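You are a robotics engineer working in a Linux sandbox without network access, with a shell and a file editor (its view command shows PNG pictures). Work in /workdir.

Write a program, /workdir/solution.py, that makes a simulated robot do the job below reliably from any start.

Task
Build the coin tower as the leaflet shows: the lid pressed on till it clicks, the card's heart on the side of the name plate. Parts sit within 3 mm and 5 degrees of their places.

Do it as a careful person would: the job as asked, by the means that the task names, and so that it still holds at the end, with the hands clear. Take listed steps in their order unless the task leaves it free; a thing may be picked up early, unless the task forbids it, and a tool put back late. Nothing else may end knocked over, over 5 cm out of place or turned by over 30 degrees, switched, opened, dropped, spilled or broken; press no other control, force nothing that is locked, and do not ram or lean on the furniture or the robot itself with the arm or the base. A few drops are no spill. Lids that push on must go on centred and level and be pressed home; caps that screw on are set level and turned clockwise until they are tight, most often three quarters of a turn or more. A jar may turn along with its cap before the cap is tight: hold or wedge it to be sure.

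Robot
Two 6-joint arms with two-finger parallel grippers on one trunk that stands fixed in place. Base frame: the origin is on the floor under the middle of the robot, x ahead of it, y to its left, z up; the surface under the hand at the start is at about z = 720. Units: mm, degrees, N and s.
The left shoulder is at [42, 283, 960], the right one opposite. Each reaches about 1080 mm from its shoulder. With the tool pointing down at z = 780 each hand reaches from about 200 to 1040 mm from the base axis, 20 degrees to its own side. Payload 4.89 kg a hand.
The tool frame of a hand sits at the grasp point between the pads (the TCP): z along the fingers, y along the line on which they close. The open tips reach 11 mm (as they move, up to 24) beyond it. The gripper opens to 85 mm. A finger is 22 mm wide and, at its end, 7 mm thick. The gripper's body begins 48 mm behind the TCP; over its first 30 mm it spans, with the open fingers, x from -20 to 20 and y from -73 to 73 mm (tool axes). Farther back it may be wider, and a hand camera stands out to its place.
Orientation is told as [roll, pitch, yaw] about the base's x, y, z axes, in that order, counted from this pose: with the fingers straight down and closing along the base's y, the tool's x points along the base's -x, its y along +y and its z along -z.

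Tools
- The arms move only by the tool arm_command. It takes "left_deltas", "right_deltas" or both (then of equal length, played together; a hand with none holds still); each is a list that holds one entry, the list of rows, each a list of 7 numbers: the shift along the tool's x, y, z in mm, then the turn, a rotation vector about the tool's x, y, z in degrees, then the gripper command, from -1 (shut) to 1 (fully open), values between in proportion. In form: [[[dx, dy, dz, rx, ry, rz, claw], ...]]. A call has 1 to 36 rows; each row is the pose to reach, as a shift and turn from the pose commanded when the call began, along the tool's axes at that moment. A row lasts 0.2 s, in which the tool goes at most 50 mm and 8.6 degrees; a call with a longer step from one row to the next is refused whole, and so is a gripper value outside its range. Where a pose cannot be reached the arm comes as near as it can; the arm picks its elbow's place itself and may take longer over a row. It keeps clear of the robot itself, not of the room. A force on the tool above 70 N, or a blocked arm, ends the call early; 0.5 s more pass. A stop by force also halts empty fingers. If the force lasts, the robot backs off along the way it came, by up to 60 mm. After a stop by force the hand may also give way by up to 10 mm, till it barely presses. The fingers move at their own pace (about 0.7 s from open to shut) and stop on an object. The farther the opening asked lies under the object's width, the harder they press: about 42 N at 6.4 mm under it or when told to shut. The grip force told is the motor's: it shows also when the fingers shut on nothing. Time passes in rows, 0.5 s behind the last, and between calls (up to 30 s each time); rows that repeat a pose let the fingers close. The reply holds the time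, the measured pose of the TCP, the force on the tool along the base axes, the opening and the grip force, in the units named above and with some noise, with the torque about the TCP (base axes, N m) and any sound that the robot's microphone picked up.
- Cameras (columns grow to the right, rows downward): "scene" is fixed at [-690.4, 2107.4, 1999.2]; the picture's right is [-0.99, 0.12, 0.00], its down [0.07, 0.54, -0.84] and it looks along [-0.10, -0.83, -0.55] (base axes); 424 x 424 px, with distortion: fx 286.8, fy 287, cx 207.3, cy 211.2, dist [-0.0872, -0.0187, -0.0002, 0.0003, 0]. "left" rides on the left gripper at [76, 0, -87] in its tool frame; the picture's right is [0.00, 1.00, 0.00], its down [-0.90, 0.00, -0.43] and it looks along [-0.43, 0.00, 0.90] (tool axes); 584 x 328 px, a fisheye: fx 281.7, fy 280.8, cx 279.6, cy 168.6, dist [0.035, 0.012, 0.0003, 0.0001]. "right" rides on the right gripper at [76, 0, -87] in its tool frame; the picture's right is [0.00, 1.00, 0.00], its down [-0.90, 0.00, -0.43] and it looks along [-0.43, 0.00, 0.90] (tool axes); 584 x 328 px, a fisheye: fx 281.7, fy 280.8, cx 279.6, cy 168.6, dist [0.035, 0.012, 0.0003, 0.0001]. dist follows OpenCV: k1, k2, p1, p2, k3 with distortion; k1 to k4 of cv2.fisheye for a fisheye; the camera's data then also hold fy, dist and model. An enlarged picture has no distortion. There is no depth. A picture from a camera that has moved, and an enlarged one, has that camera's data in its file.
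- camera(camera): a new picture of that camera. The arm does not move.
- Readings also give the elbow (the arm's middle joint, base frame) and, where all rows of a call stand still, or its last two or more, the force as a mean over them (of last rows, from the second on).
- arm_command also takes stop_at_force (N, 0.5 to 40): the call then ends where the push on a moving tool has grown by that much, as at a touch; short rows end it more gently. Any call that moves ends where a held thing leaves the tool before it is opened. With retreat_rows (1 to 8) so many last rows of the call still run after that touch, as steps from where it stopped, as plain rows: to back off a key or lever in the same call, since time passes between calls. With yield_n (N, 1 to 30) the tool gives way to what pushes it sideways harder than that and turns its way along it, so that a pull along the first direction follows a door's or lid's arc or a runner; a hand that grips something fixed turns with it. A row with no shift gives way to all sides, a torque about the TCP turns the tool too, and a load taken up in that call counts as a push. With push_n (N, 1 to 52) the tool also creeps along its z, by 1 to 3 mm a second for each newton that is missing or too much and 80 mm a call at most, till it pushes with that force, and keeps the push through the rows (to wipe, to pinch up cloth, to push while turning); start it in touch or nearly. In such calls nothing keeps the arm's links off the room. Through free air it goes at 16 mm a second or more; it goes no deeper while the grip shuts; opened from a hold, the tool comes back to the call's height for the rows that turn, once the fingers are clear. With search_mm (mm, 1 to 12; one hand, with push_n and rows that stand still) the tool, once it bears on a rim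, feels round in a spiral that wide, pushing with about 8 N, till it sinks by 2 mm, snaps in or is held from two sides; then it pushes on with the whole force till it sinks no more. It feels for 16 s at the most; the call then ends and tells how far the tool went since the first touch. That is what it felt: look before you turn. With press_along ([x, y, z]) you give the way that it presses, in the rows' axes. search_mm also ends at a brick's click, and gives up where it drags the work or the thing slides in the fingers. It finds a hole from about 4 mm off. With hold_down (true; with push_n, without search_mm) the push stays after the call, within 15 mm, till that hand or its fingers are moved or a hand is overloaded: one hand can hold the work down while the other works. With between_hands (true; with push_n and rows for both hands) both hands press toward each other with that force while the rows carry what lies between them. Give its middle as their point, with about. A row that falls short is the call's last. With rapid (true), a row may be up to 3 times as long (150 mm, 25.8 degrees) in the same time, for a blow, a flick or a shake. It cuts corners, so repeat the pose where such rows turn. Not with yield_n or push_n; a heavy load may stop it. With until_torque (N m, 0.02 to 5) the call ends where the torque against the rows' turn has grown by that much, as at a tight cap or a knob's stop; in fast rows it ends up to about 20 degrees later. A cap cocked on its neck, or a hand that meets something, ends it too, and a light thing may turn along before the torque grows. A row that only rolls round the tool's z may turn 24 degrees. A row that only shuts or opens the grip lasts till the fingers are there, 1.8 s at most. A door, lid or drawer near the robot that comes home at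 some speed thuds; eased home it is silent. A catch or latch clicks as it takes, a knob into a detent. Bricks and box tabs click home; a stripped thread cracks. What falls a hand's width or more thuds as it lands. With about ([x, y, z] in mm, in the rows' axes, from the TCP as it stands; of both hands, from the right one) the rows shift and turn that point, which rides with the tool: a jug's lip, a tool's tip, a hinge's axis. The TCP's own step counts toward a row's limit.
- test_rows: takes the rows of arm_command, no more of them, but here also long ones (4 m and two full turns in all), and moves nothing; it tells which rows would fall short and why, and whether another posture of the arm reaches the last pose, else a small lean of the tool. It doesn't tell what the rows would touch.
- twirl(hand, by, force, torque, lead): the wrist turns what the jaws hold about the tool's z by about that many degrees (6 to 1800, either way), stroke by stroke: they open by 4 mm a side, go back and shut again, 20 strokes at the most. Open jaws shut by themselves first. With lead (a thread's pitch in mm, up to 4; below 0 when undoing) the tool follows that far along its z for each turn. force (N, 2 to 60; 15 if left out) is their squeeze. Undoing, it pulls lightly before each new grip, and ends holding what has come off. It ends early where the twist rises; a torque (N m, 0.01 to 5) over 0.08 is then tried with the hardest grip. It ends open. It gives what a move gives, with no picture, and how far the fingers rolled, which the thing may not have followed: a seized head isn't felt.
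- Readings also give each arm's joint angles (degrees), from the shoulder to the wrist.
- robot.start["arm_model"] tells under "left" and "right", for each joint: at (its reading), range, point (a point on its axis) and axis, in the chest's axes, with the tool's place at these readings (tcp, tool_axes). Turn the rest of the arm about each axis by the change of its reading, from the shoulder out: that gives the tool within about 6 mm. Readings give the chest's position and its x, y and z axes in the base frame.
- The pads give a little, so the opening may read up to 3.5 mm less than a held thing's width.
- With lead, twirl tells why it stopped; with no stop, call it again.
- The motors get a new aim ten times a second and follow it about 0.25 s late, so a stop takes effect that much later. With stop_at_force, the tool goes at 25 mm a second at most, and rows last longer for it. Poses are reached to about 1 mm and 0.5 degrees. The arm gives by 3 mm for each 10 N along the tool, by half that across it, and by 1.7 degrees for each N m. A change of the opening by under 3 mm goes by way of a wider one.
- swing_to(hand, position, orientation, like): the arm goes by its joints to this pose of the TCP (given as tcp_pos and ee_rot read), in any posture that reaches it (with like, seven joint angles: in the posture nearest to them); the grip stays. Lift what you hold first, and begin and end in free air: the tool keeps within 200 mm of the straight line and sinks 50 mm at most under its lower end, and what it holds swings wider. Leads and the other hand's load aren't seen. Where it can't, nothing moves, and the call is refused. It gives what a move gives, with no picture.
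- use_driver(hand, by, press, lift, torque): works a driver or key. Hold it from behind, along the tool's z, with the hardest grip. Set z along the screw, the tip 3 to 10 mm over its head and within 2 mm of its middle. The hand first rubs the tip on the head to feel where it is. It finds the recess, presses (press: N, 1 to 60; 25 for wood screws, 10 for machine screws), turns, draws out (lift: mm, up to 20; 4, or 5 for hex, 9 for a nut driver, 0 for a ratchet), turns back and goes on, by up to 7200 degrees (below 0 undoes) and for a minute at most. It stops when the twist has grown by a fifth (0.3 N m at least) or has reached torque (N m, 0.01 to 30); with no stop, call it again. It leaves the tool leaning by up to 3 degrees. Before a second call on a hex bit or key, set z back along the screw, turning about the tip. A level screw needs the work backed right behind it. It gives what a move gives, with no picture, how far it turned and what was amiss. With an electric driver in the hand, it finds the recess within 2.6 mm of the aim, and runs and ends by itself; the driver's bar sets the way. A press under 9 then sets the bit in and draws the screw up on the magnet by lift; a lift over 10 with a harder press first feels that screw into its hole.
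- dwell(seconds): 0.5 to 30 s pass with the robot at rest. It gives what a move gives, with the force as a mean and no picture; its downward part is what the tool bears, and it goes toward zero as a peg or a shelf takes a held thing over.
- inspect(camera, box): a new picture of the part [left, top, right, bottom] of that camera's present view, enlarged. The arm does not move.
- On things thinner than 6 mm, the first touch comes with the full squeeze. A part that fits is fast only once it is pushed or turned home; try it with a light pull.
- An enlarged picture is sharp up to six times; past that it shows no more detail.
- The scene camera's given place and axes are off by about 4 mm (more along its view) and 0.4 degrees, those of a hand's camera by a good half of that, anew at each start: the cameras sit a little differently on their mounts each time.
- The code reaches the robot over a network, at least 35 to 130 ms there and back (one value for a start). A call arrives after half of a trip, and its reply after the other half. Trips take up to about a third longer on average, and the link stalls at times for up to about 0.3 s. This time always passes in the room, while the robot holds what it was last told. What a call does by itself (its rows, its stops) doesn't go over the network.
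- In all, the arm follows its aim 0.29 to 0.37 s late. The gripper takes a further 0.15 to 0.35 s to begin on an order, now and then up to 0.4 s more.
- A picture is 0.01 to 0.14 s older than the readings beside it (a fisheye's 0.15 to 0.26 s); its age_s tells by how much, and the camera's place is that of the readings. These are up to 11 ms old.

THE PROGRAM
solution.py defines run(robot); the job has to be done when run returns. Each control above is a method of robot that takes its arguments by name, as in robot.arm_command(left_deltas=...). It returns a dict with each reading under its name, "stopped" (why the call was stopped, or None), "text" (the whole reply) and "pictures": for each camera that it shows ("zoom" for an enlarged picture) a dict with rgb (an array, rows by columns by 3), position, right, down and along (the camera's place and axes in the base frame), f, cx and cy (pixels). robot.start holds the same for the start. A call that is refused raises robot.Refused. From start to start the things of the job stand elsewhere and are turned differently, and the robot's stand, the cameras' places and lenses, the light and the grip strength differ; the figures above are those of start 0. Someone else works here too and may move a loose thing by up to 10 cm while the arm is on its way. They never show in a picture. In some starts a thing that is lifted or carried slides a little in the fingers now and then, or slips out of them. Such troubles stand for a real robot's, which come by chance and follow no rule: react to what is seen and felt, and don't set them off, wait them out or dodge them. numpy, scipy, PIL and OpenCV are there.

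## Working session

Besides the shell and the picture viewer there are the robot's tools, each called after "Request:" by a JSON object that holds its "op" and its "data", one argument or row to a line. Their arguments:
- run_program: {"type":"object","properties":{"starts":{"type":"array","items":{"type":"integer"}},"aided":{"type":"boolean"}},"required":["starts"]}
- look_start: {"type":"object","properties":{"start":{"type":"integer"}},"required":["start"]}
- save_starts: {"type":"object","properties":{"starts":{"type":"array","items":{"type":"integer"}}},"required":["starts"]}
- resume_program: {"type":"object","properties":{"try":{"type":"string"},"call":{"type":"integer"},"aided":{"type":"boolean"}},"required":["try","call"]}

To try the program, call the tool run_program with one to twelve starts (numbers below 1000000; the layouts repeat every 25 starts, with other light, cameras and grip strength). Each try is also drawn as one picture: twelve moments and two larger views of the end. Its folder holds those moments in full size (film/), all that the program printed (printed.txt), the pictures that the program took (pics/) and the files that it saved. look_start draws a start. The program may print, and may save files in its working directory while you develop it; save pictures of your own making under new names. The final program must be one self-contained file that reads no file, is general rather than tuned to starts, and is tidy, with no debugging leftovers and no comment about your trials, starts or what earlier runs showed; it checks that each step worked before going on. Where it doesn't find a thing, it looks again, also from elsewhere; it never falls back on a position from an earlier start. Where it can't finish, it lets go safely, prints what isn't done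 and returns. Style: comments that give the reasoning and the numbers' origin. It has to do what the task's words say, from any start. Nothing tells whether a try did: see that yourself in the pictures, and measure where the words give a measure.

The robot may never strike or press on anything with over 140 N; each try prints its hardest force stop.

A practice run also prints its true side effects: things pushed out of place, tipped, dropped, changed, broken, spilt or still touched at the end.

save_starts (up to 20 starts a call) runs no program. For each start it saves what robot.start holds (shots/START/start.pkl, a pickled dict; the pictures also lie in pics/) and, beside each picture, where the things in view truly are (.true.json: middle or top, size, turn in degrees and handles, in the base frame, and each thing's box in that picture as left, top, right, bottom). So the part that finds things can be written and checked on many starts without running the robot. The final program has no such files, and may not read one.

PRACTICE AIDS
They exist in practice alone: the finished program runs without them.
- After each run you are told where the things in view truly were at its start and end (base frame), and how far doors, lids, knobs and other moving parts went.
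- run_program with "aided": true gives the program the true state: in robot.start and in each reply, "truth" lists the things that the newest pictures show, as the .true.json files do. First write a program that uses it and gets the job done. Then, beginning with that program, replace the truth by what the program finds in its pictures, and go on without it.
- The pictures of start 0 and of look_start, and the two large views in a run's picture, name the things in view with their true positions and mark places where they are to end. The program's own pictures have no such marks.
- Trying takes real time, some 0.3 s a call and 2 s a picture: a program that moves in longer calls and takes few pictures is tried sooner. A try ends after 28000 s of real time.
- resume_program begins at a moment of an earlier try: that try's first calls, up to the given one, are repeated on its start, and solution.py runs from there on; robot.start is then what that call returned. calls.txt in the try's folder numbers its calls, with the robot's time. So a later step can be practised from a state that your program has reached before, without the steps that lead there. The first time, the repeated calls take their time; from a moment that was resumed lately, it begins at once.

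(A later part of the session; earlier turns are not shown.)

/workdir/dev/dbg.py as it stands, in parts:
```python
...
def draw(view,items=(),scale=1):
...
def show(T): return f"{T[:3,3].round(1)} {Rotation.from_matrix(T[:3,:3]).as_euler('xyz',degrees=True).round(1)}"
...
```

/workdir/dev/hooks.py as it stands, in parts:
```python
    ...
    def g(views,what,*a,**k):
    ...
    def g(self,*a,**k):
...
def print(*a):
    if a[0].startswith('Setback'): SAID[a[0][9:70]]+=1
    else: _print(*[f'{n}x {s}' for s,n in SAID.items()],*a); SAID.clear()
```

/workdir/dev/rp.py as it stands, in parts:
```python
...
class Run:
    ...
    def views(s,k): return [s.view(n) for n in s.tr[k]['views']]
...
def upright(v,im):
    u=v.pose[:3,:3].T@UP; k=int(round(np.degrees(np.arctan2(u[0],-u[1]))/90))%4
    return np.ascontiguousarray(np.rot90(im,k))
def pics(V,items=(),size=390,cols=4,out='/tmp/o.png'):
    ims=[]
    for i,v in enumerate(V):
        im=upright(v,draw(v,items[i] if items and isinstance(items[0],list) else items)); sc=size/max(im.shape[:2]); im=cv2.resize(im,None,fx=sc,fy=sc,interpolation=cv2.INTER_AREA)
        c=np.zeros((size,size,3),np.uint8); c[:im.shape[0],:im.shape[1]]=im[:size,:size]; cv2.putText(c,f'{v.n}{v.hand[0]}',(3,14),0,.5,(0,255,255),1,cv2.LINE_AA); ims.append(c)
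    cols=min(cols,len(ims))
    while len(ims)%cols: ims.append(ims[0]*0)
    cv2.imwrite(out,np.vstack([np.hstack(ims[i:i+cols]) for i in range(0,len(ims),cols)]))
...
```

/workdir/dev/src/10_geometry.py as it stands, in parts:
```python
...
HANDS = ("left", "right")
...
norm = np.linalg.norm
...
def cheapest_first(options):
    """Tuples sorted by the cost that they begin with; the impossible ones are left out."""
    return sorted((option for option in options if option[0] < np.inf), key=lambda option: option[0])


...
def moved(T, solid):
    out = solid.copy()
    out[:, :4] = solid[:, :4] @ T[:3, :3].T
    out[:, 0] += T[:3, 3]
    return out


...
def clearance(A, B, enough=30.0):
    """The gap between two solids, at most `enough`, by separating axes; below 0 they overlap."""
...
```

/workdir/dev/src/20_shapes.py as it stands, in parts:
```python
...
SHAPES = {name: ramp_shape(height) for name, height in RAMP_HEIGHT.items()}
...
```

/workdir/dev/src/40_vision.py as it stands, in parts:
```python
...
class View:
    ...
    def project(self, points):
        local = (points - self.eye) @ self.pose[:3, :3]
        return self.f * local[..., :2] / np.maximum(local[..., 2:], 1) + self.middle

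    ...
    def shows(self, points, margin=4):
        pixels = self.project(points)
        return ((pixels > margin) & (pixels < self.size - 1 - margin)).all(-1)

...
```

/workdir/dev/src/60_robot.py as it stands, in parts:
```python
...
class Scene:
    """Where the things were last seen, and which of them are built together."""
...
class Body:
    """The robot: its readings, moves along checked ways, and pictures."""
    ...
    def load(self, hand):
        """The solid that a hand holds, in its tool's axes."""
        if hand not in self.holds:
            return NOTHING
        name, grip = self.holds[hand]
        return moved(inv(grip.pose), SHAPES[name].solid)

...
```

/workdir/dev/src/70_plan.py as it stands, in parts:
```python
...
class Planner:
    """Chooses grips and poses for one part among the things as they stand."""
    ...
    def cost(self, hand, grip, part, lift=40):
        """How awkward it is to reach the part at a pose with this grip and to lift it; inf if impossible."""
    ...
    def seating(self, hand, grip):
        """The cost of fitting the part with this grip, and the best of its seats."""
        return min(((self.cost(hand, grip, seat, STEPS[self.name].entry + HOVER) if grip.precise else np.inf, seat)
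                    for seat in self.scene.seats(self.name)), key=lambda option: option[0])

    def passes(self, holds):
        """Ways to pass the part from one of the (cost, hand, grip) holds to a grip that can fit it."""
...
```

```bash
cd /workdir && cat dev/rp.py && ls runs/016_start5 runs/016_start5/film && cat dev/mock.py && cat dev/ed.py
```

```text
from dbg import *
class Run:
    def __init__(s,name):
        s.dir=glob.glob(f'/workdir/runs/*{name}')[-1] if not os.path.isdir(f'/workdir/runs/{name}') else f'/workdir/runs/{name}'
        s.d=pickle.load(open(s.dir+'/trace.pkl','rb')); s.tr=s.d['trace']; s.files=sorted(glob.glob(s.dir+'/pics/*_zoom.png'),key=lambda f:int(os.path.basename(f).split('_')[0])); s.cams={}
        for h,(seat,g) in s.d['cams'].items(): c=s.cams[h]=Camera(None); c.seat,c.gains=seat,g
    def view(s,n):
        v=View.__new__(View); v.__dict__.update(s.d['views'][n]); v.camera=s.cams[v.hand]
        f=s.dir+f'/v{n}.png'
        v.rgb=cv2.GaussianBlur(cv2.imread(f if os.path.exists(f) else s.files[n])[...,::-1].astype(np.float32),(0,0),.7); return v
    def views(s,k): return [s.view(n) for n in s.tr[k]['views']]
    def redo(s,k):
        e=s.tr[k]; V=s.views(k); return globals()[e['f']](V[0] if e['f']=='confirmed' else V,e['name'] if e['f']=='find' else SHAPES[e['name']],*e['a'],**e['k'])
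def upright(v,im):
    u=v.pose[:3,:3].T@UP; k=int(round(np.degrees(np.arctan2(u[0],-u[1]))/90))%4
    return np.ascontiguousarray(np.rot90(im,k))
def pics(V,items=(),size=390,cols=4,out='/tmp/o.png'):
    ims=[]
    for i,v in enumerate(V):
        im=upright(v,draw(v,items[i] if items and isinstance(items[0],list) else items)); sc=size/max(im.shape[:2]); im=cv2.resize(im,None,fx=sc,fy=sc,interpolation=cv2.INTER_AREA)
        c=np.zeros((size,size,3),np.uint8); c[:im.shape[0],:im.shape[1]]=im[:size,:size]; cv2.putText(c,f'{v.n}{v.hand[0]}',(3,14),0,.5,(0,255,255),1,cv2.LINE_AA); ims.append(c)
    cols=min(cols,len(ims))
    while len(ims)%cols: ims.append(ims[0]*0)
    cv2.imwrite(out,np.vstack([np.hstack(ims[i:i+cols]) for i in range(0,len(ims),cols)]))
if __name__=='__main__':
    # rp.py RUN  k[,k..] (trace entries drawn on the first one's views)  |  v3,4,5
    r=Run(sys.argv[1]); a=sys.argv[2]; size=int(sys.argv[3]) if len(sys.argv)>3 else 390; cols=int(sys.argv[4]) if len(sys.argv)>4 else 4
    if a[0]=='v': pics([r.view(int(n)) for n in a[1:].split(',')],(),size,cols)
    else:
        ks=[int(k) for k in a.split(',')]; pics(r.views(ks[0]),[(SHAPES[r.tr[k]['name']],r.tr[k]['r'][0]) for k in ks if r.tr[k]['r'][0] is not None],size,cols)
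runs/016_start5:
calls.txt
film
film.png
log.txt
pics
printed.txt
solution.py
trace.pkl

runs/016_start5/film:
00_0s.png
01_43s.png
02_104s.png
03_157s.png
04_227s.png
05_327s.png
06_529s.png
07_751s.png
08_983s.png
09_1151s.png
10_1354s.png
11_1553s.png
"""Control flow and planning with perfect perception."""
exec(open('/workdir/dev/dbg.py').read())
import types,traceback
S,START=pickle.load(open('/workdir/dev/scenes.pkl','rb'))
def stable_turns(name):
    sh=SHAPES[name]; vol=sh.solid[:,4].prod(1); com=(sh.solid[:,0]*vol[:,None]).sum(0)/vol.sum(); H=ConvexHull(sh.hull); out=[]
    for eq,tri in zip(H.equations,H.simplices):
        n=eq[:3]; p=com-n*(n@com+eq[3]); w=np.linalg.lstsq(np.vstack([sh.hull[tri].T,np.ones(3)]),np.append(p,1),rcond=None)[0]
        if (w>-1e-6).all() and all(angle(n,m)>3 for m in out): out.append(n)
    if name=='card': out=[n for n in out if abs(n[1])>.9]
    if name=='lid': out=[n for n in out if abs(n[0])<.5]
    return [Rotation.align_vectors([-UP],[n])[0].as_matrix() for n in out]
def drop_pose(name,W,table,near,rng):
    sc=Scene(); sc.table=table; sc.place=W; Rs=stable_turns(name)
    for k in range(3000):
        xy=near[:2]+rng.normal(0,10+k/3,2); R=turn(z=rng.uniform(0,360))@Rs[rng.integers(len(Rs))]
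        onb=(np.abs(apply(inv(W['board']),[*xy,0])[:2])<(300,130)).all()
        T=resting(SHAPES[name],R,*xy,table+12*onb)
        if xy[0]>370 and clearance(moved(raised(T,1.5),SHAPES[name].solid),sc.solid(name))>0: return T
class Mock:
    class Refused(Exception): pass
    def __init__(m,s,drop=None,seed=0):
        m.table,pl=S[s]; m.W=dict(pl); m.start=dict(START); m.r=dict(START); m.rng=np.random.default_rng(seed); m.drop=drop; m.count=m.rng.integers(3,45)
        b=Body(m,Scene()); m.arms=b.arms; m.T={h:b.tool(h) for h in HANDS}; m.w={h:85. for h in HANDS}; m.held={}; m.t=0; m.pics=0; m.notes=[]
    def inspect(m,camera,box): m.pics+=1; return None
    def arm_command(m,**k):
        h='left' if 'left_deltas' in k else 'right'; rows=k[h+'_deltas'][0]; T0=m.T[h]; stopped=None; text=''
        assert 1<=len(rows)<=36
        for r in rows:
            T=T0@frame(r[:3],turn(*r[3:6])); d=apart(T,m.T[h]); assert d[0]<=50 and d[1]<=8.6,d
            m.t+=.2; ask=(r[6]+1)*42.5
            if h in m.held:
                n,H=m.held[h]; P=T@H
                if 'stop_at_force' in k:
                    seat=m.W[STEPS[n].onto]@STEPS[n].seat
                    low=apply(P,SHAPES[n].hull)[:,2].min(); onb=(np.abs(apply(inv(m.W['board']),P[:3,3])[:2])<(310,140)).all()
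                    under=seat[2,3]-P[2,3] if norm((seat-P)[:2,3])<3 else m.table+12*onb-low
                    if under>0 and T[2,3]<m.T[h][2,3]-.1: T=raised(T,under); P=T@H; stopped='force'
                m.W[n]=P
                if n==m.drop and len(m.held)==1 and d[0]>1:
                    m.count-=1
                    if m.count==0: m.W[n]=drop_pose(n,m.W,m.table,P[:3,3],m.rng); m.notes.append('dropped '+show(m.W[n])); del m.held[h]; stopped='the held thing left the tool'
            m.T[h]=T
            if 'stop_at_force' in k and m.w[h]==0 and T[2,3]<T0[2,3]-20: stopped='force'
            if ask>0: m.held.pop(h,None); m.w[h]=ask
            elif h not in m.held:
                was,m.w[h]=m.w[h],0
                for n in STEPS if was>0 and not stopped else ():
                    for w in np.arange(was,0,-.5) if norm(m.W[n][:3,3]-T[:3,3])<200 else ():
                        if clearance(moved(T,finger_solid(w)[:2]),moved(m.W[n],SHAPES[n].solid))<=0: m.w[h]=w; m.held[h]=(n,inv(T)@m.W[n]); break
            if stopped: break
        if 'push_n' in k: text='heard: snap'
        m.r=dict(m.r,t=m.t,stopped=stopped,text=text)
        for h in HANDS: m.r.update({h+'_tcp_pos':m.T[h][:3,3].copy(),h+'_ee_rot':Rotation.from_matrix(m.T[h][:3,:3]@DOWN).as_euler('xyz',degrees=True),h+'_gripper_width':m.w[h]})
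        return m.r
M=[None]
nm=lambda sh:[n for n,s in SHAPES.items() if s is sh][0]
def fit(views,shape,T,*a,**k):
    W=M[0].W[nm(shape)]; return (W.copy(),.8) if norm(apply(W,shape.centre)-apply(T,shape.centre))<8 else (T,.2)
def best_fit(views,shape,gs,*a,**k): return max((fit(views,shape,T) for T in gs),key=lambda f:f[1])
find=lambda views,name,*a:(M[0].W[name].copy(),.8); confirmed=lambda v,sh,T,b:fit(v,sh,T)[1]
calibrate=lambda *a:(M[0].W['base'].copy(),.8); base_guesses=lambda *a:[M[0].W['base']]; find_leaflet=lambda *a:(M[0].W['leaflet'],.8)
heart_sign=lambda *a:1; right_way_round=lambda v,n,T:T
def _pic(b,h,points=None): M[0].pics+=1; return types.SimpleNamespace(eye=(b.tool(h)@CAMERA_MOUNT)[:3,3])
Body.picture=_pic
import builtins
def one(s,drop=None,seed=0):
    global print
    m=M[0]=Mock(s,drop,seed); print=m.notes.append; t0=time.time()
    try: run(m)
    except Exception: m.notes.append(''.join(traceback.format_exc().splitlines(True)[-7:]))
    print=builtins.print
    notes=[n for n in m.notes if 'slipped' not in n]
    ok=notes[-1]=='The coin tower is built.' and len(notes)<=1+bool(drop)
    if not ok or not drop: print(s,drop,seed,f't{m.t:.0f} pics {m.pics} cpu {time.time()-t0:.0f}',*([] if ok else dict.fromkeys(notes)),flush=True)
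    return ok
if __name__=='__main__':
    if len(sys.argv)==1: [one(s) for s in S]
    elif len(sys.argv)==4: one(int(sys.argv[1]),sys.argv[2],int(sys.argv[3]))
    else:
        a,b=map(int,sys.argv[1:]); r=[one(list(S)[k%len(S)],list(STEPS)[(k//len(S)+k)%6],k) for k in range(a,b)]; print(sum(r),'of',len(r))
import glob
def sub(tag,old,new,count=1):
    p=glob.glob(f'/workdir/dev/src/{tag}*.py')[0]; s=open(p).read()
    assert s.count(old)>=1 and (count!=1 or s.count(old)==1),(tag,old[:60],s.count(old))
    open(p,'w').write(s.replace(old,new))
def cut(tag,start,end,new):
    """replace from start up to (not including) end; end None = to the file's end"""
    p=glob.glob(f'/workdir/dev/src/{tag}*.py')[0]; s=open(p).read()
    assert s.count(start)==1,(tag,start,s.count(start))
    i=s.index(start); j=len(s) if end is None else s.index(end,i+1)
    open(p,'w').write(s[:i]+new+s[j:])
```

```bash
cd /workdir && for s in 5 6 10 11 12 13 14 17; do echo "== $s"; grep -E "DROP|SETBACK|DONE|slipped" runs/016_start$s/log.txt | cut -c1-130 | awk '{k=$2$3$4$5$6; if(k!=p) print; p=k}'; done
```

```text
== 5
104 SETBACK no grip suits the red where it lies first_grip < pick < install
248 DROP yellow [699.8 18.7 902.1][-0.1 0.1 61.7]
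253 SETBACK drop follow < go < insert < install
480 DONE yellow
524 DROP case [711.3 104.1 915.1][-0.1 -0.2 81.4]
529 SETBACK drop follow < go < insert < install
616 DROP case [729.2 180.7 1114.5][-58.0 76.2 58.3]
621 SETBACK drop follow < go < insert < install
822 DONE case
885 DROP lid [709.9 79.8 960.4][0.1 -0.0 60.6]
889 SETBACK drop follow < go < insert < install
948 DROP lid [706.1 90.1 937.2][0.2 0.1 90.3]
952 SETBACK drop follow < go < insert < install
1052 DONE lid
1084 DROP card [781.3 -157.5 789.3][0.3 -0.1 -85.8]
1088 SETBACK drop follow < go < insert < install
1123 SETBACK the card is not where it was seen locate < install
1268 DROP card [692.6 -55.5 816.0][-3.3 -6.6 -127.0]
1273 SETBACK drop follow < go < insert < install
1340 SETBACK the fingers missed the card grasp < pick < install
1541 DONE card
== 6
201 DROP red [577.3 103.4 937.1][-7.0 24.1 -51.0]
206 SETBACK drop follow < go < insert < install
451 DONE red
493 DROP yellow [585.0 -89.8 848.8][0.2 0.3 159.5]
497 SETBACK drop follow < go < insert < install
703 DONE yellow
752 DROP blue [596.7 75.6 906.6][0.0 -0.3 -81.4]
756 SETBACK drop follow < go < insert < install
939 DONE blue
987 DROP case [594.4 133.2 860.7][-0.4 -0.1 13.9]
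992 SETBACK drop follow < go < insert < install
1124 SETBACK the fingers missed the case grasp < hand_over < install
1371 DROP case [605.3 39.8 956.3][0.2 0.1 90.2]
1375 SETBACK drop follow < go < insert < install
1442 DONE case
1483 DROP lid [671.5 -100.9 944.8][0.2 0.4 101.0]
1487 SETBACK drop follow < go < insert < install
1614 DROP lid [553.3 -101.1 907.0][3.8 3.5 -90.1]
1619 SETBACK drop follow < go < insert < install
1815 DONE lid
1849 DROP card [609.4 -81.6 817.2][0.2 -0.0 -90.0]
1854 SETBACK drop follow < go < insert < install
1948 SETBACK the fingers missed the card grasp < pick < install
1989 SETBACK no grip suits the card where it lies first_grip < pick < install
2025 SETBACK the fingers missed the card grasp < pick < install
2083 SETBACK the card is not where it was seen locate < install
2152 SETBACK the fingers missed the card grasp < pick < install
== 10
135 DROP red [561.8 35.5 907.0][-0.2 0.4 -89.3]
139 SETBACK drop follow < go < insert < install
369 DONE red
414 DROP yellow [537.6 -100.2 855.2][0.0 0.0 58.2]
419 SETBACK drop follow < go < insert < install
451 SETBACK no grip suits the yellow where it lies first_grip < pick < install
655 DROP blue [545.2 89.0 890.7][14.9 1.9 -17.3]
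659 SETBACK drop follow < go < insert < install
895 DONE blue
931 DROP case [600.1 125.1 906.1][0.1 0.1 -112.6]
936 SETBACK drop follow < go < insert < install
1158 DROP case [562.4 21.3 923.9][6.2 3.5 -62.4]
1162 SETBACK drop follow < go < insert < install
1219 SETBACK the case is not in sight locate < install
1463 DROP card [558.3 -132.7 814.2][0.0 -0.2 -89.9]
1467 SETBACK drop follow < go < insert < install
1555 SETBACK the fingers missed the card grasp < pick < install
1602 SETBACK no grip suits the card where it lies first_grip < pick < install
1702 SETBACK the fingers missed the card grasp < pick < install
1744 SETBACK no grip suits the card where it lies first_grip < pick < install
== 11
111 SETBACK the red has moved grasp < pick < install
197 SETBACK the red slipped out of the fingers send < send < feel < lift_clear < pick < install
227 SETBACK no grip suits the red where it lies first_grip < pick < install
320 DROP yellow [558.9 -94.6 847.9][-0.2 -0.0 97.6]
324 SETBACK drop follow < go < insert < install
452 DONE yellow
494 DROP case [587.8 100.0 908.9][0.2 0.1 -138.0]
498 SETBACK drop follow < go < insert < install
643 DROP case [563.8 70.2 970.7][6.1 -5.3 75.3]
647 SETBACK drop follow < go < insert < install
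806 SETBACK the fingers missed the case grasp < hand_over < install
818 SETBACK the left hand was stopped: stopped in row 8 (right hand): the force on the tool passed its limit at 76 N (the readings
876 SETBACK the fingers missed the case grasp < hand_over < install
932 SETBACK the left hand was stopped: stopped in row 10 (right hand): the force on the tool passed its limit at 75 N (the reading
1018 DROP card [559.5 -80.6 813.7][0.1 -0.1 -89.8]
1023 SETBACK drop follow < go < insert < install
1074 SETBACK no grip suits the card where it lies first_grip < pick < install
== 12
128 DROP red [496.8 233.8 910.1][-0.8 -0.0 -92.2]
133 SETBACK drop follow < go < insert < install
284 DONE red
332 DROP yellow [567.9 10.5 838.4][0.1 0.1 32.1]
336 SETBACK drop follow < go < insert < install
452 DONE yellow
489 DROP blue [658.2 164.1 885.8][-0.1 -0.2 -115.2]
494 SETBACK drop follow < go < insert < install
689 DONE blue
727 DROP case [692.6 286.6 836.6][-0.6 -0.1 175.7]
731 SETBACK drop follow < go < insert < install
801 DROP case [518.0 281.2 1000.8][0.1 0.3 103.7]
806 SETBACK drop follow < go < insert < install
939 SETBACK the fingers met something on their way to the case grasp < hand_over < install
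1111 SETBACK the case slipped out of the fingers send < send < follow < follow < go < hand_over < install
1329 DONE case
1390 DROP lid [606.2 136.4 936.7][0.0 -0.2 -87.6]
1394 SETBACK drop follow < go < insert < install
1472 DONE lid
1505 DROP card [618.8 0.1 810.8][0.3 0.0 -89.6]
1510 SETBACK drop follow < go < insert < install
1550 SETBACK no grip suits the card where it lies first_grip < pick < install
== 13
136 DROP red [530.3 68.7 915.9][-3.5 20.1 -57.1]
140 SETBACK drop follow < go < insert < install
302 DONE red
338 DROP yellow [534.6 -125.0 892.5][0.6 0.4 84.2]
343 SETBACK drop follow < go < insert < install
374 SETBACK no grip suits the yellow where it lies first_grip < pick < install
497 DROP blue [468.4 189.5 799.0][0.0 0.0 -34.6]
502 SETBACK drop follow < go < insert < install
642 DONE blue
805 DROP case [503.8 -16.4 923.2][-8.2 -9.2 -89.9]
809 SETBACK drop follow < go < insert < install
892 DROP case [504.9 -11.3 914.9][-0.2 -0.3 -90.4]
896 SETBACK drop follow < go < insert < install
1118 DONE case
1159 DROP lid [511.1 -14.2 938.9][0.2 0.5 90.4]
1163 SETBACK drop follow < go < insert < install
1218 DROP lid [505.3 -10.1 937.5][-0.3 0.3 -90.0]
1222 SETBACK drop follow < go < insert < install
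1309 DONE lid
1353 DROP card [532.6 -181.5 802.5][0.2 0.4 -88.4]
1358 SETBACK drop follow < go < insert < install
1403 SETBACK no grip suits the card where it lies first_grip < pick < install
== 14
132 DROP red [655.5 33.7 911.4][0.3 0.0 -89.7]
137 SETBACK drop follow < go < insert < install
349 DONE red
391 DROP yellow [790.4 -249.7 837.4][-0.1 -0.1 -45.2]
396 SETBACK drop follow < go < insert < install
572 DONE yellow
621 DROP blue [716.8 16.2 868.0][-0.1 -0.4 150.9]
625 SETBACK drop follow < go < insert < install
827 DONE blue
941 DROP case [650.8 -11.1 995.0][-1.5 1.1 86.8]
945 SETBACK drop follow < go < insert < install
1029 SETBACK the case slipped out of the fingers send < send < feel < lift_clear < pick < install
1149 DROP case [655.7 -9.9 912.6][0.1 0.3 -110.3]
1154 SETBACK drop follow < go < insert < install
1195 SETBACK the case is not where it was seen locate < install
1393 SETBACK the card slipped out of the fingers send < send < feel < lift_clear < pick < install
1470 DROP card [668.2 -148.3 814.4][0.8 0.0 -89.3]
1474 SETBACK drop follow < go < insert < install
1517 SETBACK no grip suits the card where it lies first_grip < pick < install
1563 SETBACK the fingers missed the card grasp < pick < install
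1586 SETBACK no grip suits the card where it lies first_grip < pick < install
1622 SETBACK the fingers missed the card grasp < pick < install
1637 SETBACK no grip suits the card where it lies first_grip < pick < install
== 17
120 DROP red [766.6 228.5 796.7][25.9 1.8 86.5]
125 SETBACK drop follow < go < insert < install
337 DONE red
373 DROP yellow [699.1 7.1 904.1][0.2 0.2 82.7]
377 SETBACK drop follow < go < insert < install
576 DONE yellow
610 DROP blue [713.3 133.3 912.9][-0.5 -0.2 -89.6]
614 SETBACK drop follow < go < insert < install
780 SETBACK the right hand has no clear way go < park < check < install
804 SETBACK the tower is not where it was in_place < install
838 DONE blue
933 DROP case [707.7 100.7 982.5][-3.1 -6.9 95.3]
937 SETBACK drop follow < go < insert < install
1061 DROP case [705.9 85.9 996.6][-0.7 -0.5 -90.7]
1065 SETBACK drop follow < go < insert < install
1411 SETBACK the case does not go in insert < install
1542 SETBACK the fingers missed the case grasp < hand_over < install
1885 DONE case
1938 DROP lid [707.4 81.0 937.7][-0.4 -0.2 -76.4]
1942 SETBACK drop follow < go < insert < install
2001 DROP lid [706.8 88.5 935.3][-0.4 -0.2 -88.2]
2005 SETBACK drop follow < go < insert < install
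2086 DONE lid
2125 DROP card [710.2 -29.9 814.1][0.4 0.1 -89.7]
2129 SETBACK drop follow < go < insert < install
2273 SETBACK the left hand has no clear way go < insert < install
2465 DROP card [598.6 -81.7 816.5][2.8 0.3 -74.9]
2469 SETBACK drop follow < go < insert < install
2506 SETBACK no grip suits the card where it lies first_grip < pick < install
```

```bash
cd /workdir && cat dev/dbg.py && cat > dev/lastv.py <<'EOF'
# for each run:part, the last close 'find' of that part, drawn
from rp import *
V=[];I=[]
for a in sys.argv[1:]:
    run,part=a.split(':')[:2]; r=Run(run); idx=int(a.split(':')[2]) if a.count(':')>1 else -1
    ks=[k for k,e in enumerate(r.tr) if e['name']==part and e['by']=='locate']; k=ks[idx]; e=r.tr[k]
    print(a,k,f"{e['r'][1]:.2f}",show(e['r'][0]))
    for v in r.views(k)[:2]: V.append(v); I.append([(SHAPES[part],e['r'][0])] if e['r'][0] is not None else [])
pics(V,I,380,4)
EOF
python3 dev/lastv.py 016_start6:card 016_start10:card 016_start11:card 016_start12:card 016_start13:card 016_start14:card 016_start17:card 016_start5:red
```

```text
import pickle,glob,os,time,sys
for _f in sorted(glob.glob('/workdir/dev/src/*.py')): exec(compile(open(_f).read(),_f,'exec'))
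np.set_printoptions(precision=2,suppress=True,linewidth=170)
def load(path):
    d=pickle.load(open(path,'rb')); cams={h:Camera(None) for h in HANDS}; out=[]
    for t,x in d['log']:
        v=View.__new__(View); x=dict(x); x.pop('pose'); v.__dict__.update(x); v.rgb=cv2.GaussianBlur(v.rgb.astype(np.float32),(0,0),.7); v.camera=cams[v.hand]; out.append((t,v))
    d['log']=out; d['cams']=list(cams.values()); return d
TN=dict(red='red coin ramp',yellow='yellow coin ramp',blue='blue coin ramp',case='clear case',lid='slotted lid',card='heart card')
STARTS=(0,1,2,3,4,7,8,9,14,15,17,18)
def loadc(s):
    d=load(f'/workdir/runs/011_start{s}/data.pkl'); d['tag']=lambda t:[v for k,v in d['log'] if k==t]
    base=frame(np.array(d['truth']['coin tower base']['centre'])-[0,0,66],turn(z=-90))
    d['base'],d['score']=calibrate(d['cams'],d['tag']('base')+d['tag']('survey'),base); return d
def draw(view,items=(),scale=1):
    im=cv2.resize(np.clip(view.rgb*view.camera.gains,0,255).astype(np.uint8),None,fx=scale,fy=scale,interpolation=cv2.INTER_CUBIC)[...,::-1].copy()
    for model,T in items:
        P,seen,sil=model.seen_from(apply(inv(T),view.eye))
        a=view.project(apply(T,P-model.half*.5)); b=view.project(apply(T,P+model.half*.5))
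        for k in np.flatnonzero(seen):
            f=lambda p:tuple(int(x) for x in np.clip(((p+.5)*scale-.5)*16,-1e6,1e6))
            cv2.line(im,f(a[k]),f(b[k]),(255,255,0) if sil[k] else (255,0,255),1,cv2.LINE_AA,4)
    return im
def sheet(name,ims,cols,scale=1,labels=None):
    ims=[cv2.resize(i,None,fx=scale,fy=scale,interpolation=cv2.INTER_AREA)[::-1,::-1].copy() for i in ims]
    for i,l in zip(ims,labels or []): cv2.putText(i,str(l),(3,14),0,.5,(0,255,255),1,cv2.LINE_AA)
    while len(ims)%cols: ims.append(ims[0]*0)
    cv2.imwrite(name,np.vstack([np.hstack(ims[i:i+cols]) for i in range(0,len(ims),cols)]))
def show(T): return f"{T[:3,3].round(1)} {Rotation.from_matrix(T[:3,:3]).as_euler('xyz',degrees=True).round(1)}"
import warnings; warnings.filterwarnings('ignore',message='Gimbal')
016_start6:card 187 0.52 [ 708.8 -280.6  741.4] [96.8 -1.7 91.4]
016_start10:card 215 0.59 [ 658.1 -327.5  727.9] [88.7 -0.3 89.8]
016_start11:card 185 0.57 [ 657.5 -277.5  728.2] [89.  -0.2 89.9]
016_start12:card 166 0.56 [ 808.3 -178.3  729.7] [ 91.6  -0.3 -90.1]
016_start13:card 202 0.55 [ 607.7 -328.1  727.6] [88.6 -0.3 89.9]
016_start14:card 173 0.59 [ 758.6 -328.   730. ] [90.  -0.3 90. ]
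016_start17:card 224 0.48 [ 908.4 -228.9  730.2] [ 90.1  -0.1 -90.1]
016_start5:red 63 0.74 [881.9 247.3 731.8] [ 0.2  0.1 97.8]
```

View /tmp/o.png

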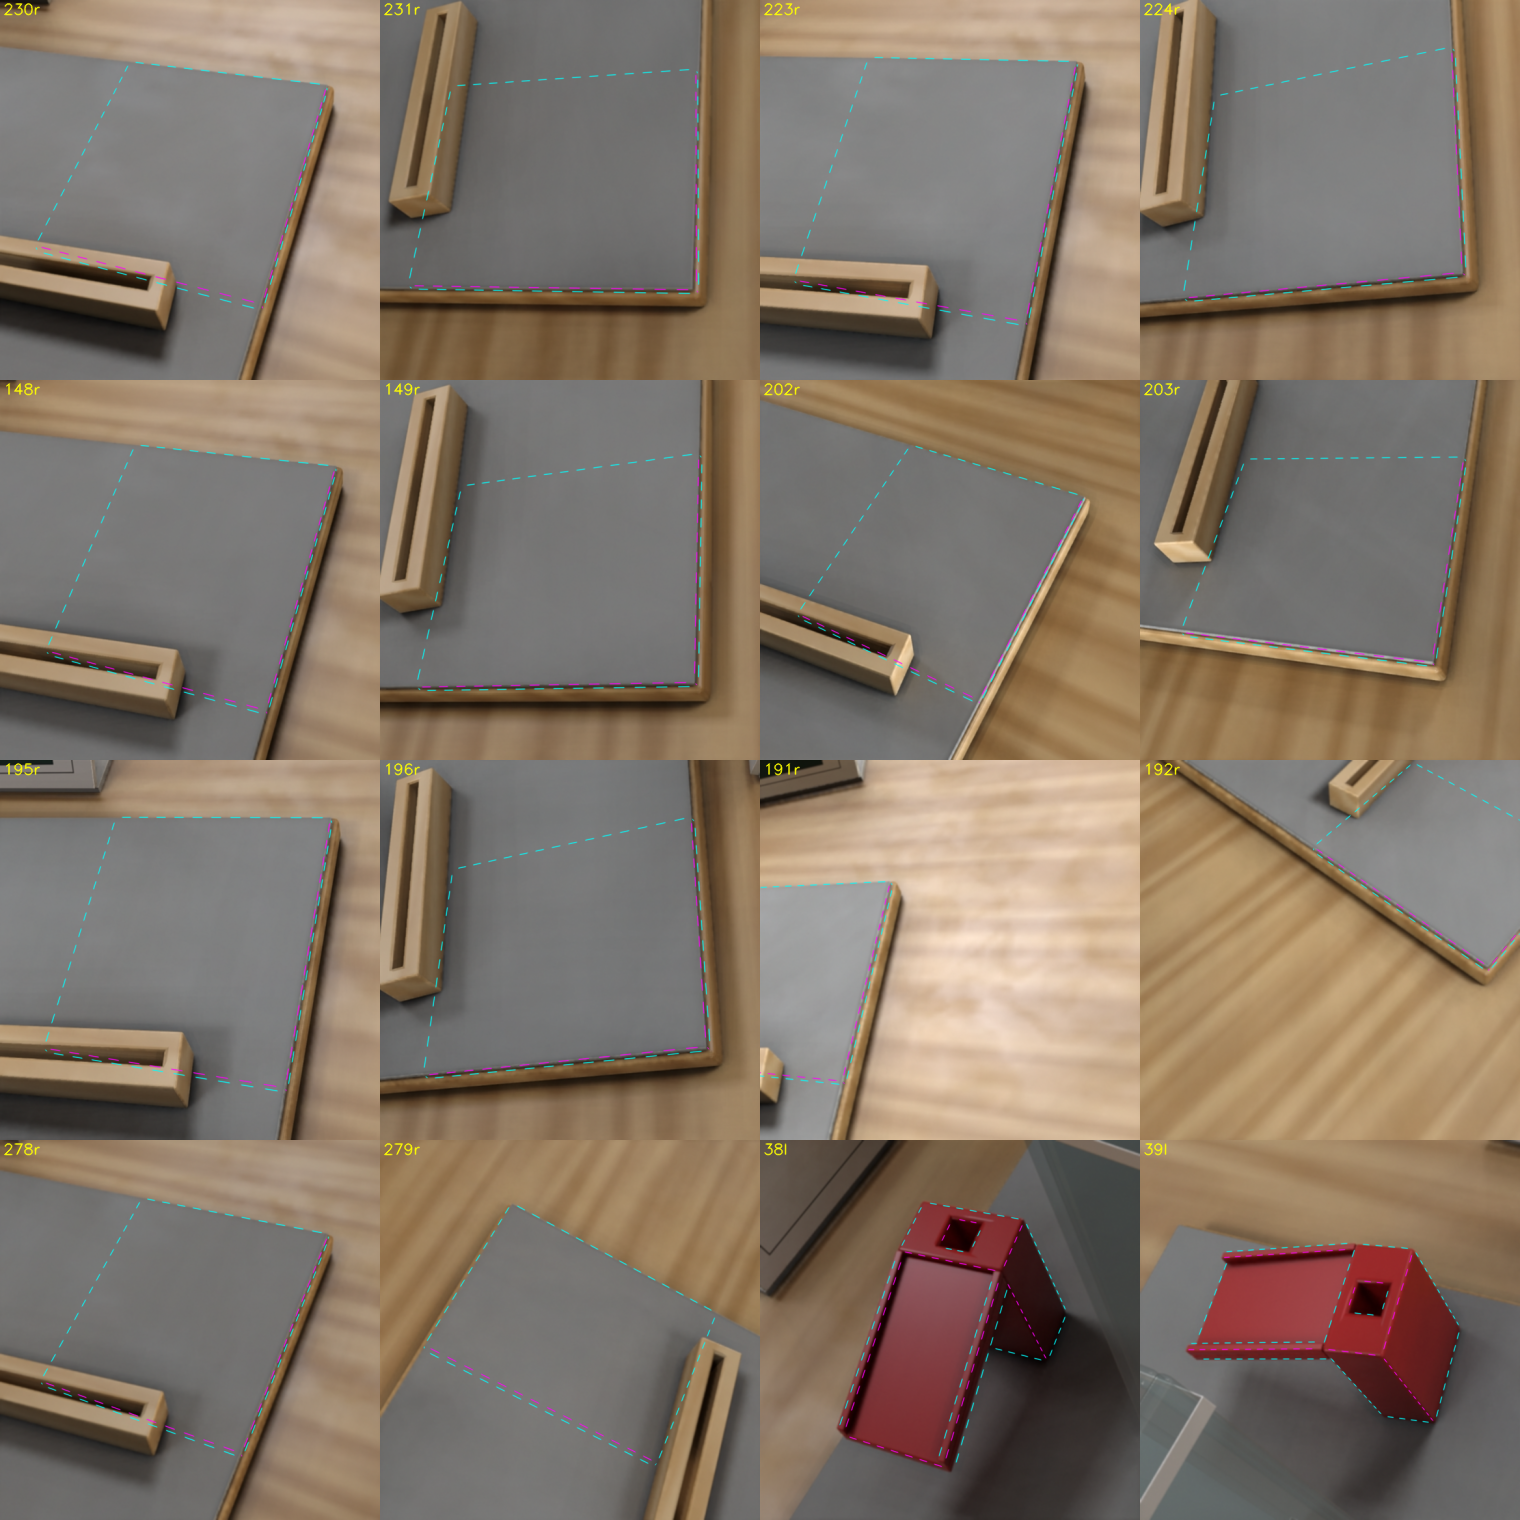

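```bash
cd /workdir && python3 -c "
from PIL import Image
im=Image.open('runs/016_start6/film.png'); print(im.size)
im=Image.open('runs/016_start6/film/11_2157s.png'); print(im.size)
"; cat > dev/lasts.py <<'EOF'
from rp import *
V=[];I=[]
for a in sys.argv[1:]:
    run,part,x,y=a.split(':'); r=Run(run)
    ks=[k for k,e in enumerate(r.tr) if e['name']==part and e['by']=='search']; k=ks[-1]; e=r.tr[k]
    print(a,k,f"{e['r'][1]:.2f}",show(e['r'][0]),e['views'])
    p=np.array([float(x),float(y),760]); vs=[v for v in r.views(k) if v.shows(p)]
    vs=sorted(vs,key=lambda v:norm(v.eye-p))[:2]
    for v in vs:
        c=v.project(p); h=int(110*v.f/norm(v.eye-p)); im=draw(v,[]); im=cv2.getRectSubPix(im,(2*h,2*h),tuple(map(float,c)))
        V.append(cv2.resize(upright(v,im),(300,300),interpolation=cv2.INTER_CUBIC))
while len(V)%4: V.append(V[0]*0)
cv2.imwrite('/tmp/o.png',np.vstack([np.hstack(V[i:i+4]) for i in range(0,len(V),4)]))
EOF
python3 dev/lasts.py 016_start6:card:544:-79 016_start10:card:497:-202 016_start11:card:500:-81 016_start12:card:676:5 016_start13:card:534:-267 016_start14:card:667:-148 016_start17:card:576:7 016_start10:case:680:12 016_start14:case:758:-178 016_start13:yellow:572:-65
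```

```text
(1280, 1000)
(640, 400)
016_start6:card:544:-79 186 0.44 [ 809.  -278.7  728. ] [ 88.8  -3.6 -91. ] [226, 227, 228, 229]
016_start10:card:497:-202 178 0.47 [ 657.  -327.4  731.9] [89.4 -2.6 90.1] [177, 178, 179, 180]
016_start11:card:500:-81 149 0.43 [ 756.6 -277.   730.3] [ 89.9  -1.  -90.1] [124, 125, 126, 127]
016_start12:card:676:5 150 0.47 [ 710.3 -179.9  731.2] [92.8  4.  88. ] [178, 179, 180, 181]
016_start13:card:534:-267 181 0.42 [ 707.1 -331.1  734.6] [ 91.5   5.7 -90.1] [171, 172, 173, 174]
016_start14:card:667:-148 148 0.47 [ 761.9 -330.   728.4] [91.7  1.2 90. ] [169, 170, 171, 172]
016_start17:card:576:7 217 0.48 [ 810.  -227.8  731.8] [91.1  1.  89.4] [266, 267, 268, 269]
016_start10:case:680:12 214 0.30 [649.8 -50.6 750.7] [ 79.2  -6.3 152.4] [219, 220, 221, 222]
016_start14:case:758:-178 134 0.40 [ 691.1 -376.4  742.2] [93.3  3.9  0.7] [151, 152, 153, 154]
016_start13:yellow:572:-65 157 0.76 [ 567.7 -109.2  747.3] [ 89.7  -0.6 145.2] [145, 146, 147, 148]
```

View /tmp/o.png

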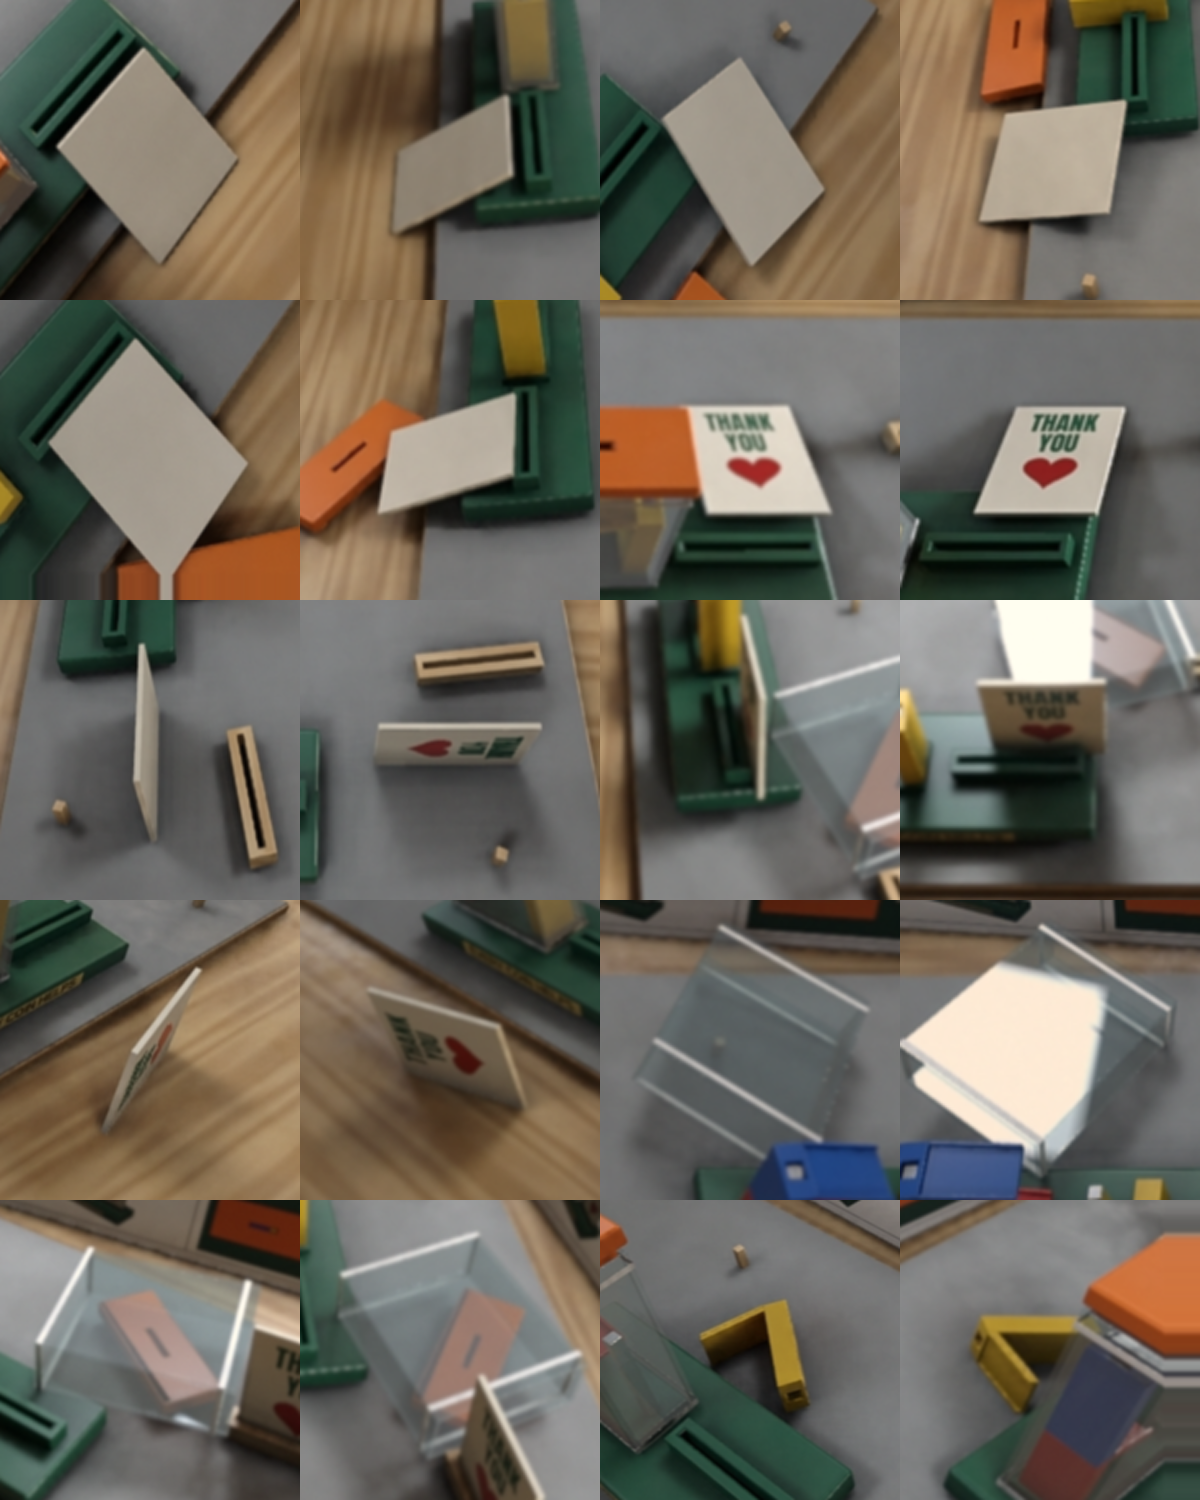

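```bash
cd /workdir && python3 -c "import cv2,scipy,numpy; print(cv2.__version__,scipy.__version__,numpy.__version__, hasattr(cv2,'createLineSegmentDetector'))"; cat > dev/pl.py <<'EOF'
from rp import *
import types
_,START=pickle.load(open('/workdir/dev/scenes.pkl','rb'))
def planner(run,part,idx=-1):
    r=Run(run); ks=[k for k,e in enumerate(r.tr) if e['name']==part and e['by']=='locate']; e=r.tr[ks[idx]]
    sc=Scene(); sc.table=r.d['table']; sc.place=dict(e['place']); sc.place[part]=e['r'][0]
    b=Body(types.SimpleNamespace(start=START),sc); return Planner(b,part),b,r
if __name__=='__main__':
  for a in sys.argv[1:]:
    run,part=a.split(':'); p,b,r=planner(run,part); here=b.scene.place[part]; print(a,show(here))
    for n,T in b.scene.place.items():
        if n!=part:
            c=clearance(moved(here,SHAPES[part].solid),moved(T,SHAPES[n].solid),100)
            if c<100: print('  ',n,show(T),f'{c:.0f}')
    holds=cheapest_first((g.cost+p.cost(h,g,here),h,g) for h in HANDS for g in p.grips)
    print('  holds',len(holds),[(round(c),h,g.width,g.precise) for c,h,g in holds[:6]])
    print('  seatings',{h:sum(p.seating(h,g)[0]<np.inf for g in p.grips) for h in HANDS},'passes',len(p.passes(holds[:40])))
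EOF
python3 dev/pl.py 016_start5:red 016_start11:red 016_start10:yellow 016_start13:yellow
```

```text
4.12.0 1.16.1 2.3.5 True
016_start5:red [881.9 247.3 731.8] [ 0.2  0.1 97.8]
   board [768.6  40.5 732.5] [  0.    0.  -90.1] -1
   leaflet [954.7  54.1 720.8] [ -0.    0.  -93.4] 68
   case [772.6 246.4 733.6] [ -0.3   0.6 176.1] 34
  holds 7 [(26, 'left', 30, False), (30, 'left', 30, False), (30, 'left', 30, False), (33, 'left', 30, False), (33, 'left', 30, False), (69, 'left', 30, False)]
  seatings {'left': np.int64(13), 'right': np.int64(13)} passes 0
016_start11:red [531.5 201.4 736.1] [ 0.1 31.7 69.5]
   base [554.4  -9.9 731.7] [ -0.   0. -90.] 80
   board [617.7  -9.  731.7] [ -0.    0.  -89.9] -4
   case [637.9 192.3 732.6] [ -1.1  -0.2 -33.4] 27
  holds 8 [(47, 'left', 30, True), (47, 'left', 30, True), (50, 'left', 30, True), (50, 'left', 30, True), (59, 'right', 30, True), (62, 'right', 30, True)]
  seatings {'left': np.int64(23), 'right': np.int64(23)} passes 0
016_start10:yellow [581.4 -72.1 768.7] [-89.9   0.2  89.6]
   base [555.1 -60.1 731.2] [  0.   0. -90.] 0
   board [619.  -59.1 731.2] [  0.   0. -90.] 22
   lid [458.8 -67.6 721.5] [  6.   -0.  -88.1] 26
   red [554.7  33.7 761.8] [ -0.3   0.2 -89.5] 16
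  holds 0 []
  seatings {'left': np.int64(51), 'right': np.int64(57)} passes 0
016_start13:yellow [ 535.8 -103.5  760.6] [ 0.1 52.4 81.8]
   base [504.8 -60.7 731.8] [ -0.    0.  -90.2] 0
   board [568.2 -59.9 731.8] [ -0.    0.  -89.8] 22
   lid [ 625.4 -101.9  732.2] [ 0.8  0.  96.3] 36
   red [505.1  33.7 761.7] [ -0.1   0.1 -89.5] 16
  holds 0 []
  seatings {'left': np.int64(51), 'right': np.int64(57)} passes 0
```

```bash
cd /workdir && grep -n -B12 -A8 "missed the case" runs/016_start11/log.txt | cut -c1-170 | head -70
```

```text
203-749   grasp:set_fingers l  w2.9 F[0.3 -0.3 -0.2] 
204-752   lift_clear:feel l  w2.9 F[-0.6 0.5 -2.0] 
205-752 PASS [652.2 204.5 810.6][-36.5 -14.5 148.5] w44 [-3.5 0.0 118.5][166.3 -0.0 68.9] P
206-781 #125 measure_held:best_fit case v101-103 0.68  d [2.0 1.0 0.1][0.1 -0.5 -0.3] 2s
207-781    collar [34.1 -4.1]
208-785   grasp:set_fingers r  w64.0 F[-0.1 0.1 0.2] 
209-794 #126 grasp:fit case v101-104 0.68  d [0.0 0.0 -0.0][0.0 -0.0 -0.0] 0s
210-794 #127 confirmed case [104] 0.91
211-798   grasp:feel r  w64.0 F[0.4 1.3 0.0] 
212-801   grasp:set_fingers r  w49.3 F[-0.6 -0.5 1.1] 
213-802   grasp:set_fingers r  w64.1 F[-0.3 0.0 0.6] 
214-806   back_off:feel r  w64.1 F[-0.1 0.1 -0.2] 
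215:806 SETBACK the fingers missed the case grasp < hand_over < install
216-807   lift_clear:feel l  w2.9 F[0.0 -0.1 -1.4] 
217-818   follow:follow l  w2.9 F[0.0 0.8 -1.6] row 8 (right hand): the force on the tool passed its limit at 76 N (the readings are from after the stop) (hand on the oth
218-818 SETBACK the left hand was stopped: stopped in row 8 (right hand): the force on the tool passed its limit at 76 N (the readings are from after the stop) (hand on t
219-819   lift_clear:feel l  w2.9 F[-7.0 -0.2 -1.3] 
220-819 PASS [652.0 204.5 810.4][-36.1 -14.4 148.2] w44 [-3.5 0.0 118.5][166.3 -0.0 68.9] P
221-827   park:set_fingers r  w85.1 F[0.2 -0.1 0.0] 
222-851 #128 measure_held:best_fit case v105-107 0.71  d [0.9 10.2 -4.0][4.3 -0.6 -0.1] 2s
223-851    collar [42.8 0.5]
224-855   grasp:set_fingers r  w64.5 F[-0.0 0.0 0.0] 
225-865 #129 grasp:fit case v105-108 0.70  d [0.0 -0.0 -0.1][0.0 -0.1 -0.0] 0s
226-865 #130 confirmed case [108] 0.85
227-869   grasp:feel r  w64.5 F[-0.8 0.4 0.0] 
228-871   grasp:set_fingers r  w49.1 F[-0.6 -0.4 1.1] 
229-872   grasp:set_fingers r  w63.7 F[-0.4 -0.4 0.5] 
230-876   back_off:feel r  w64.1 F[0.4 -0.4 0.4] 
231:876 SETBACK the fingers missed the case grasp < hand_over < install
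232-878   lift_clear:feel l  w3.5 F[-0.2 0.3 -1.4] 
233-878 PASS [650.4 200.1 809.5][-34.4 -10.0 144.5] w44 [-3.5 0.0 118.5][0.0 135.0 0.0] P
234-886   park:set_fingers r  w85.2 F[0.0 -0.2 0.2] 
235-902 #131 measure_held:best_fit case v109-111 0.72  d [0.1 0.1 -0.1][0.1 0.1 -0.1] 2s
236-902    collar [42.9 -5.4]
237-905   grasp:set_fingers r  w64.6 F[0.1 0.1 -0.1] 
238-908 #132 grasp:fit case v109-112 0.72  d [-0.0 0.0 0.1][-0.0 0.1 0.0] 0s
239-908 #133 confirmed case [112] 0.88
240-912   grasp:feel r  w64.6 F[0.2 0.8 0.1] 
241-914   grasp:set_fingers r  w49.6 F[-0.1 -0.0 0.7] 
242-916   grasp:set_fingers r  w64.1 F[-0.1 0.1 0.5] 
243-920   back_off:feel r  w64.1 F[-0.6 0.4 -0.9] 
244:920 SETBACK the fingers missed the case grasp < hand_over < install
245-921   lift_clear:feel l  w3.5 F[-0.1 -0.1 -1.2] 
246-932   follow:follow l  w3.5 F[-3.4 -0.2 -2.7] row 10 (right hand): the force on the tool passed its limit at 75 N (the readings are from after the stop) (hand on the 
247-932 SETBACK the left hand was stopped: stopped in row 10 (right hand): the force on the tool passed its limit at 75 N (the readings are from after the stop) (hand on 
248-933   lift_clear:feel l  w3.5 F[-6.3 1.5 -2.4] 
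249-936   follow:follow l  w3.5 F[-17.8 -3.0 -1.9]  left hand out of reach, approached as far as the arm can: row 9 (row 9: the arm would meet the other arm; short by 5.0
250-937   lower:feel l rel[-252.2 45.5 29.6][-13.3 5.6 9.5] w3.5 F[-17.2 -2.8 -2.3]  left hand out of reach, approached as far as the arm can: row 3 (row 3: the arm would
251-938   lower:feel l rel[-252.3 45.5 29.6][-13.3 5.6 9.5] w3.5 F[-18.1 -2.3 -2.5]  left hand out of reach, approached as far as the arm can: row 2 (row 2: the arm would
252-940   let_go:set_fingers l  w23.0 F[-18.8 -2.6 -1.7] 
```

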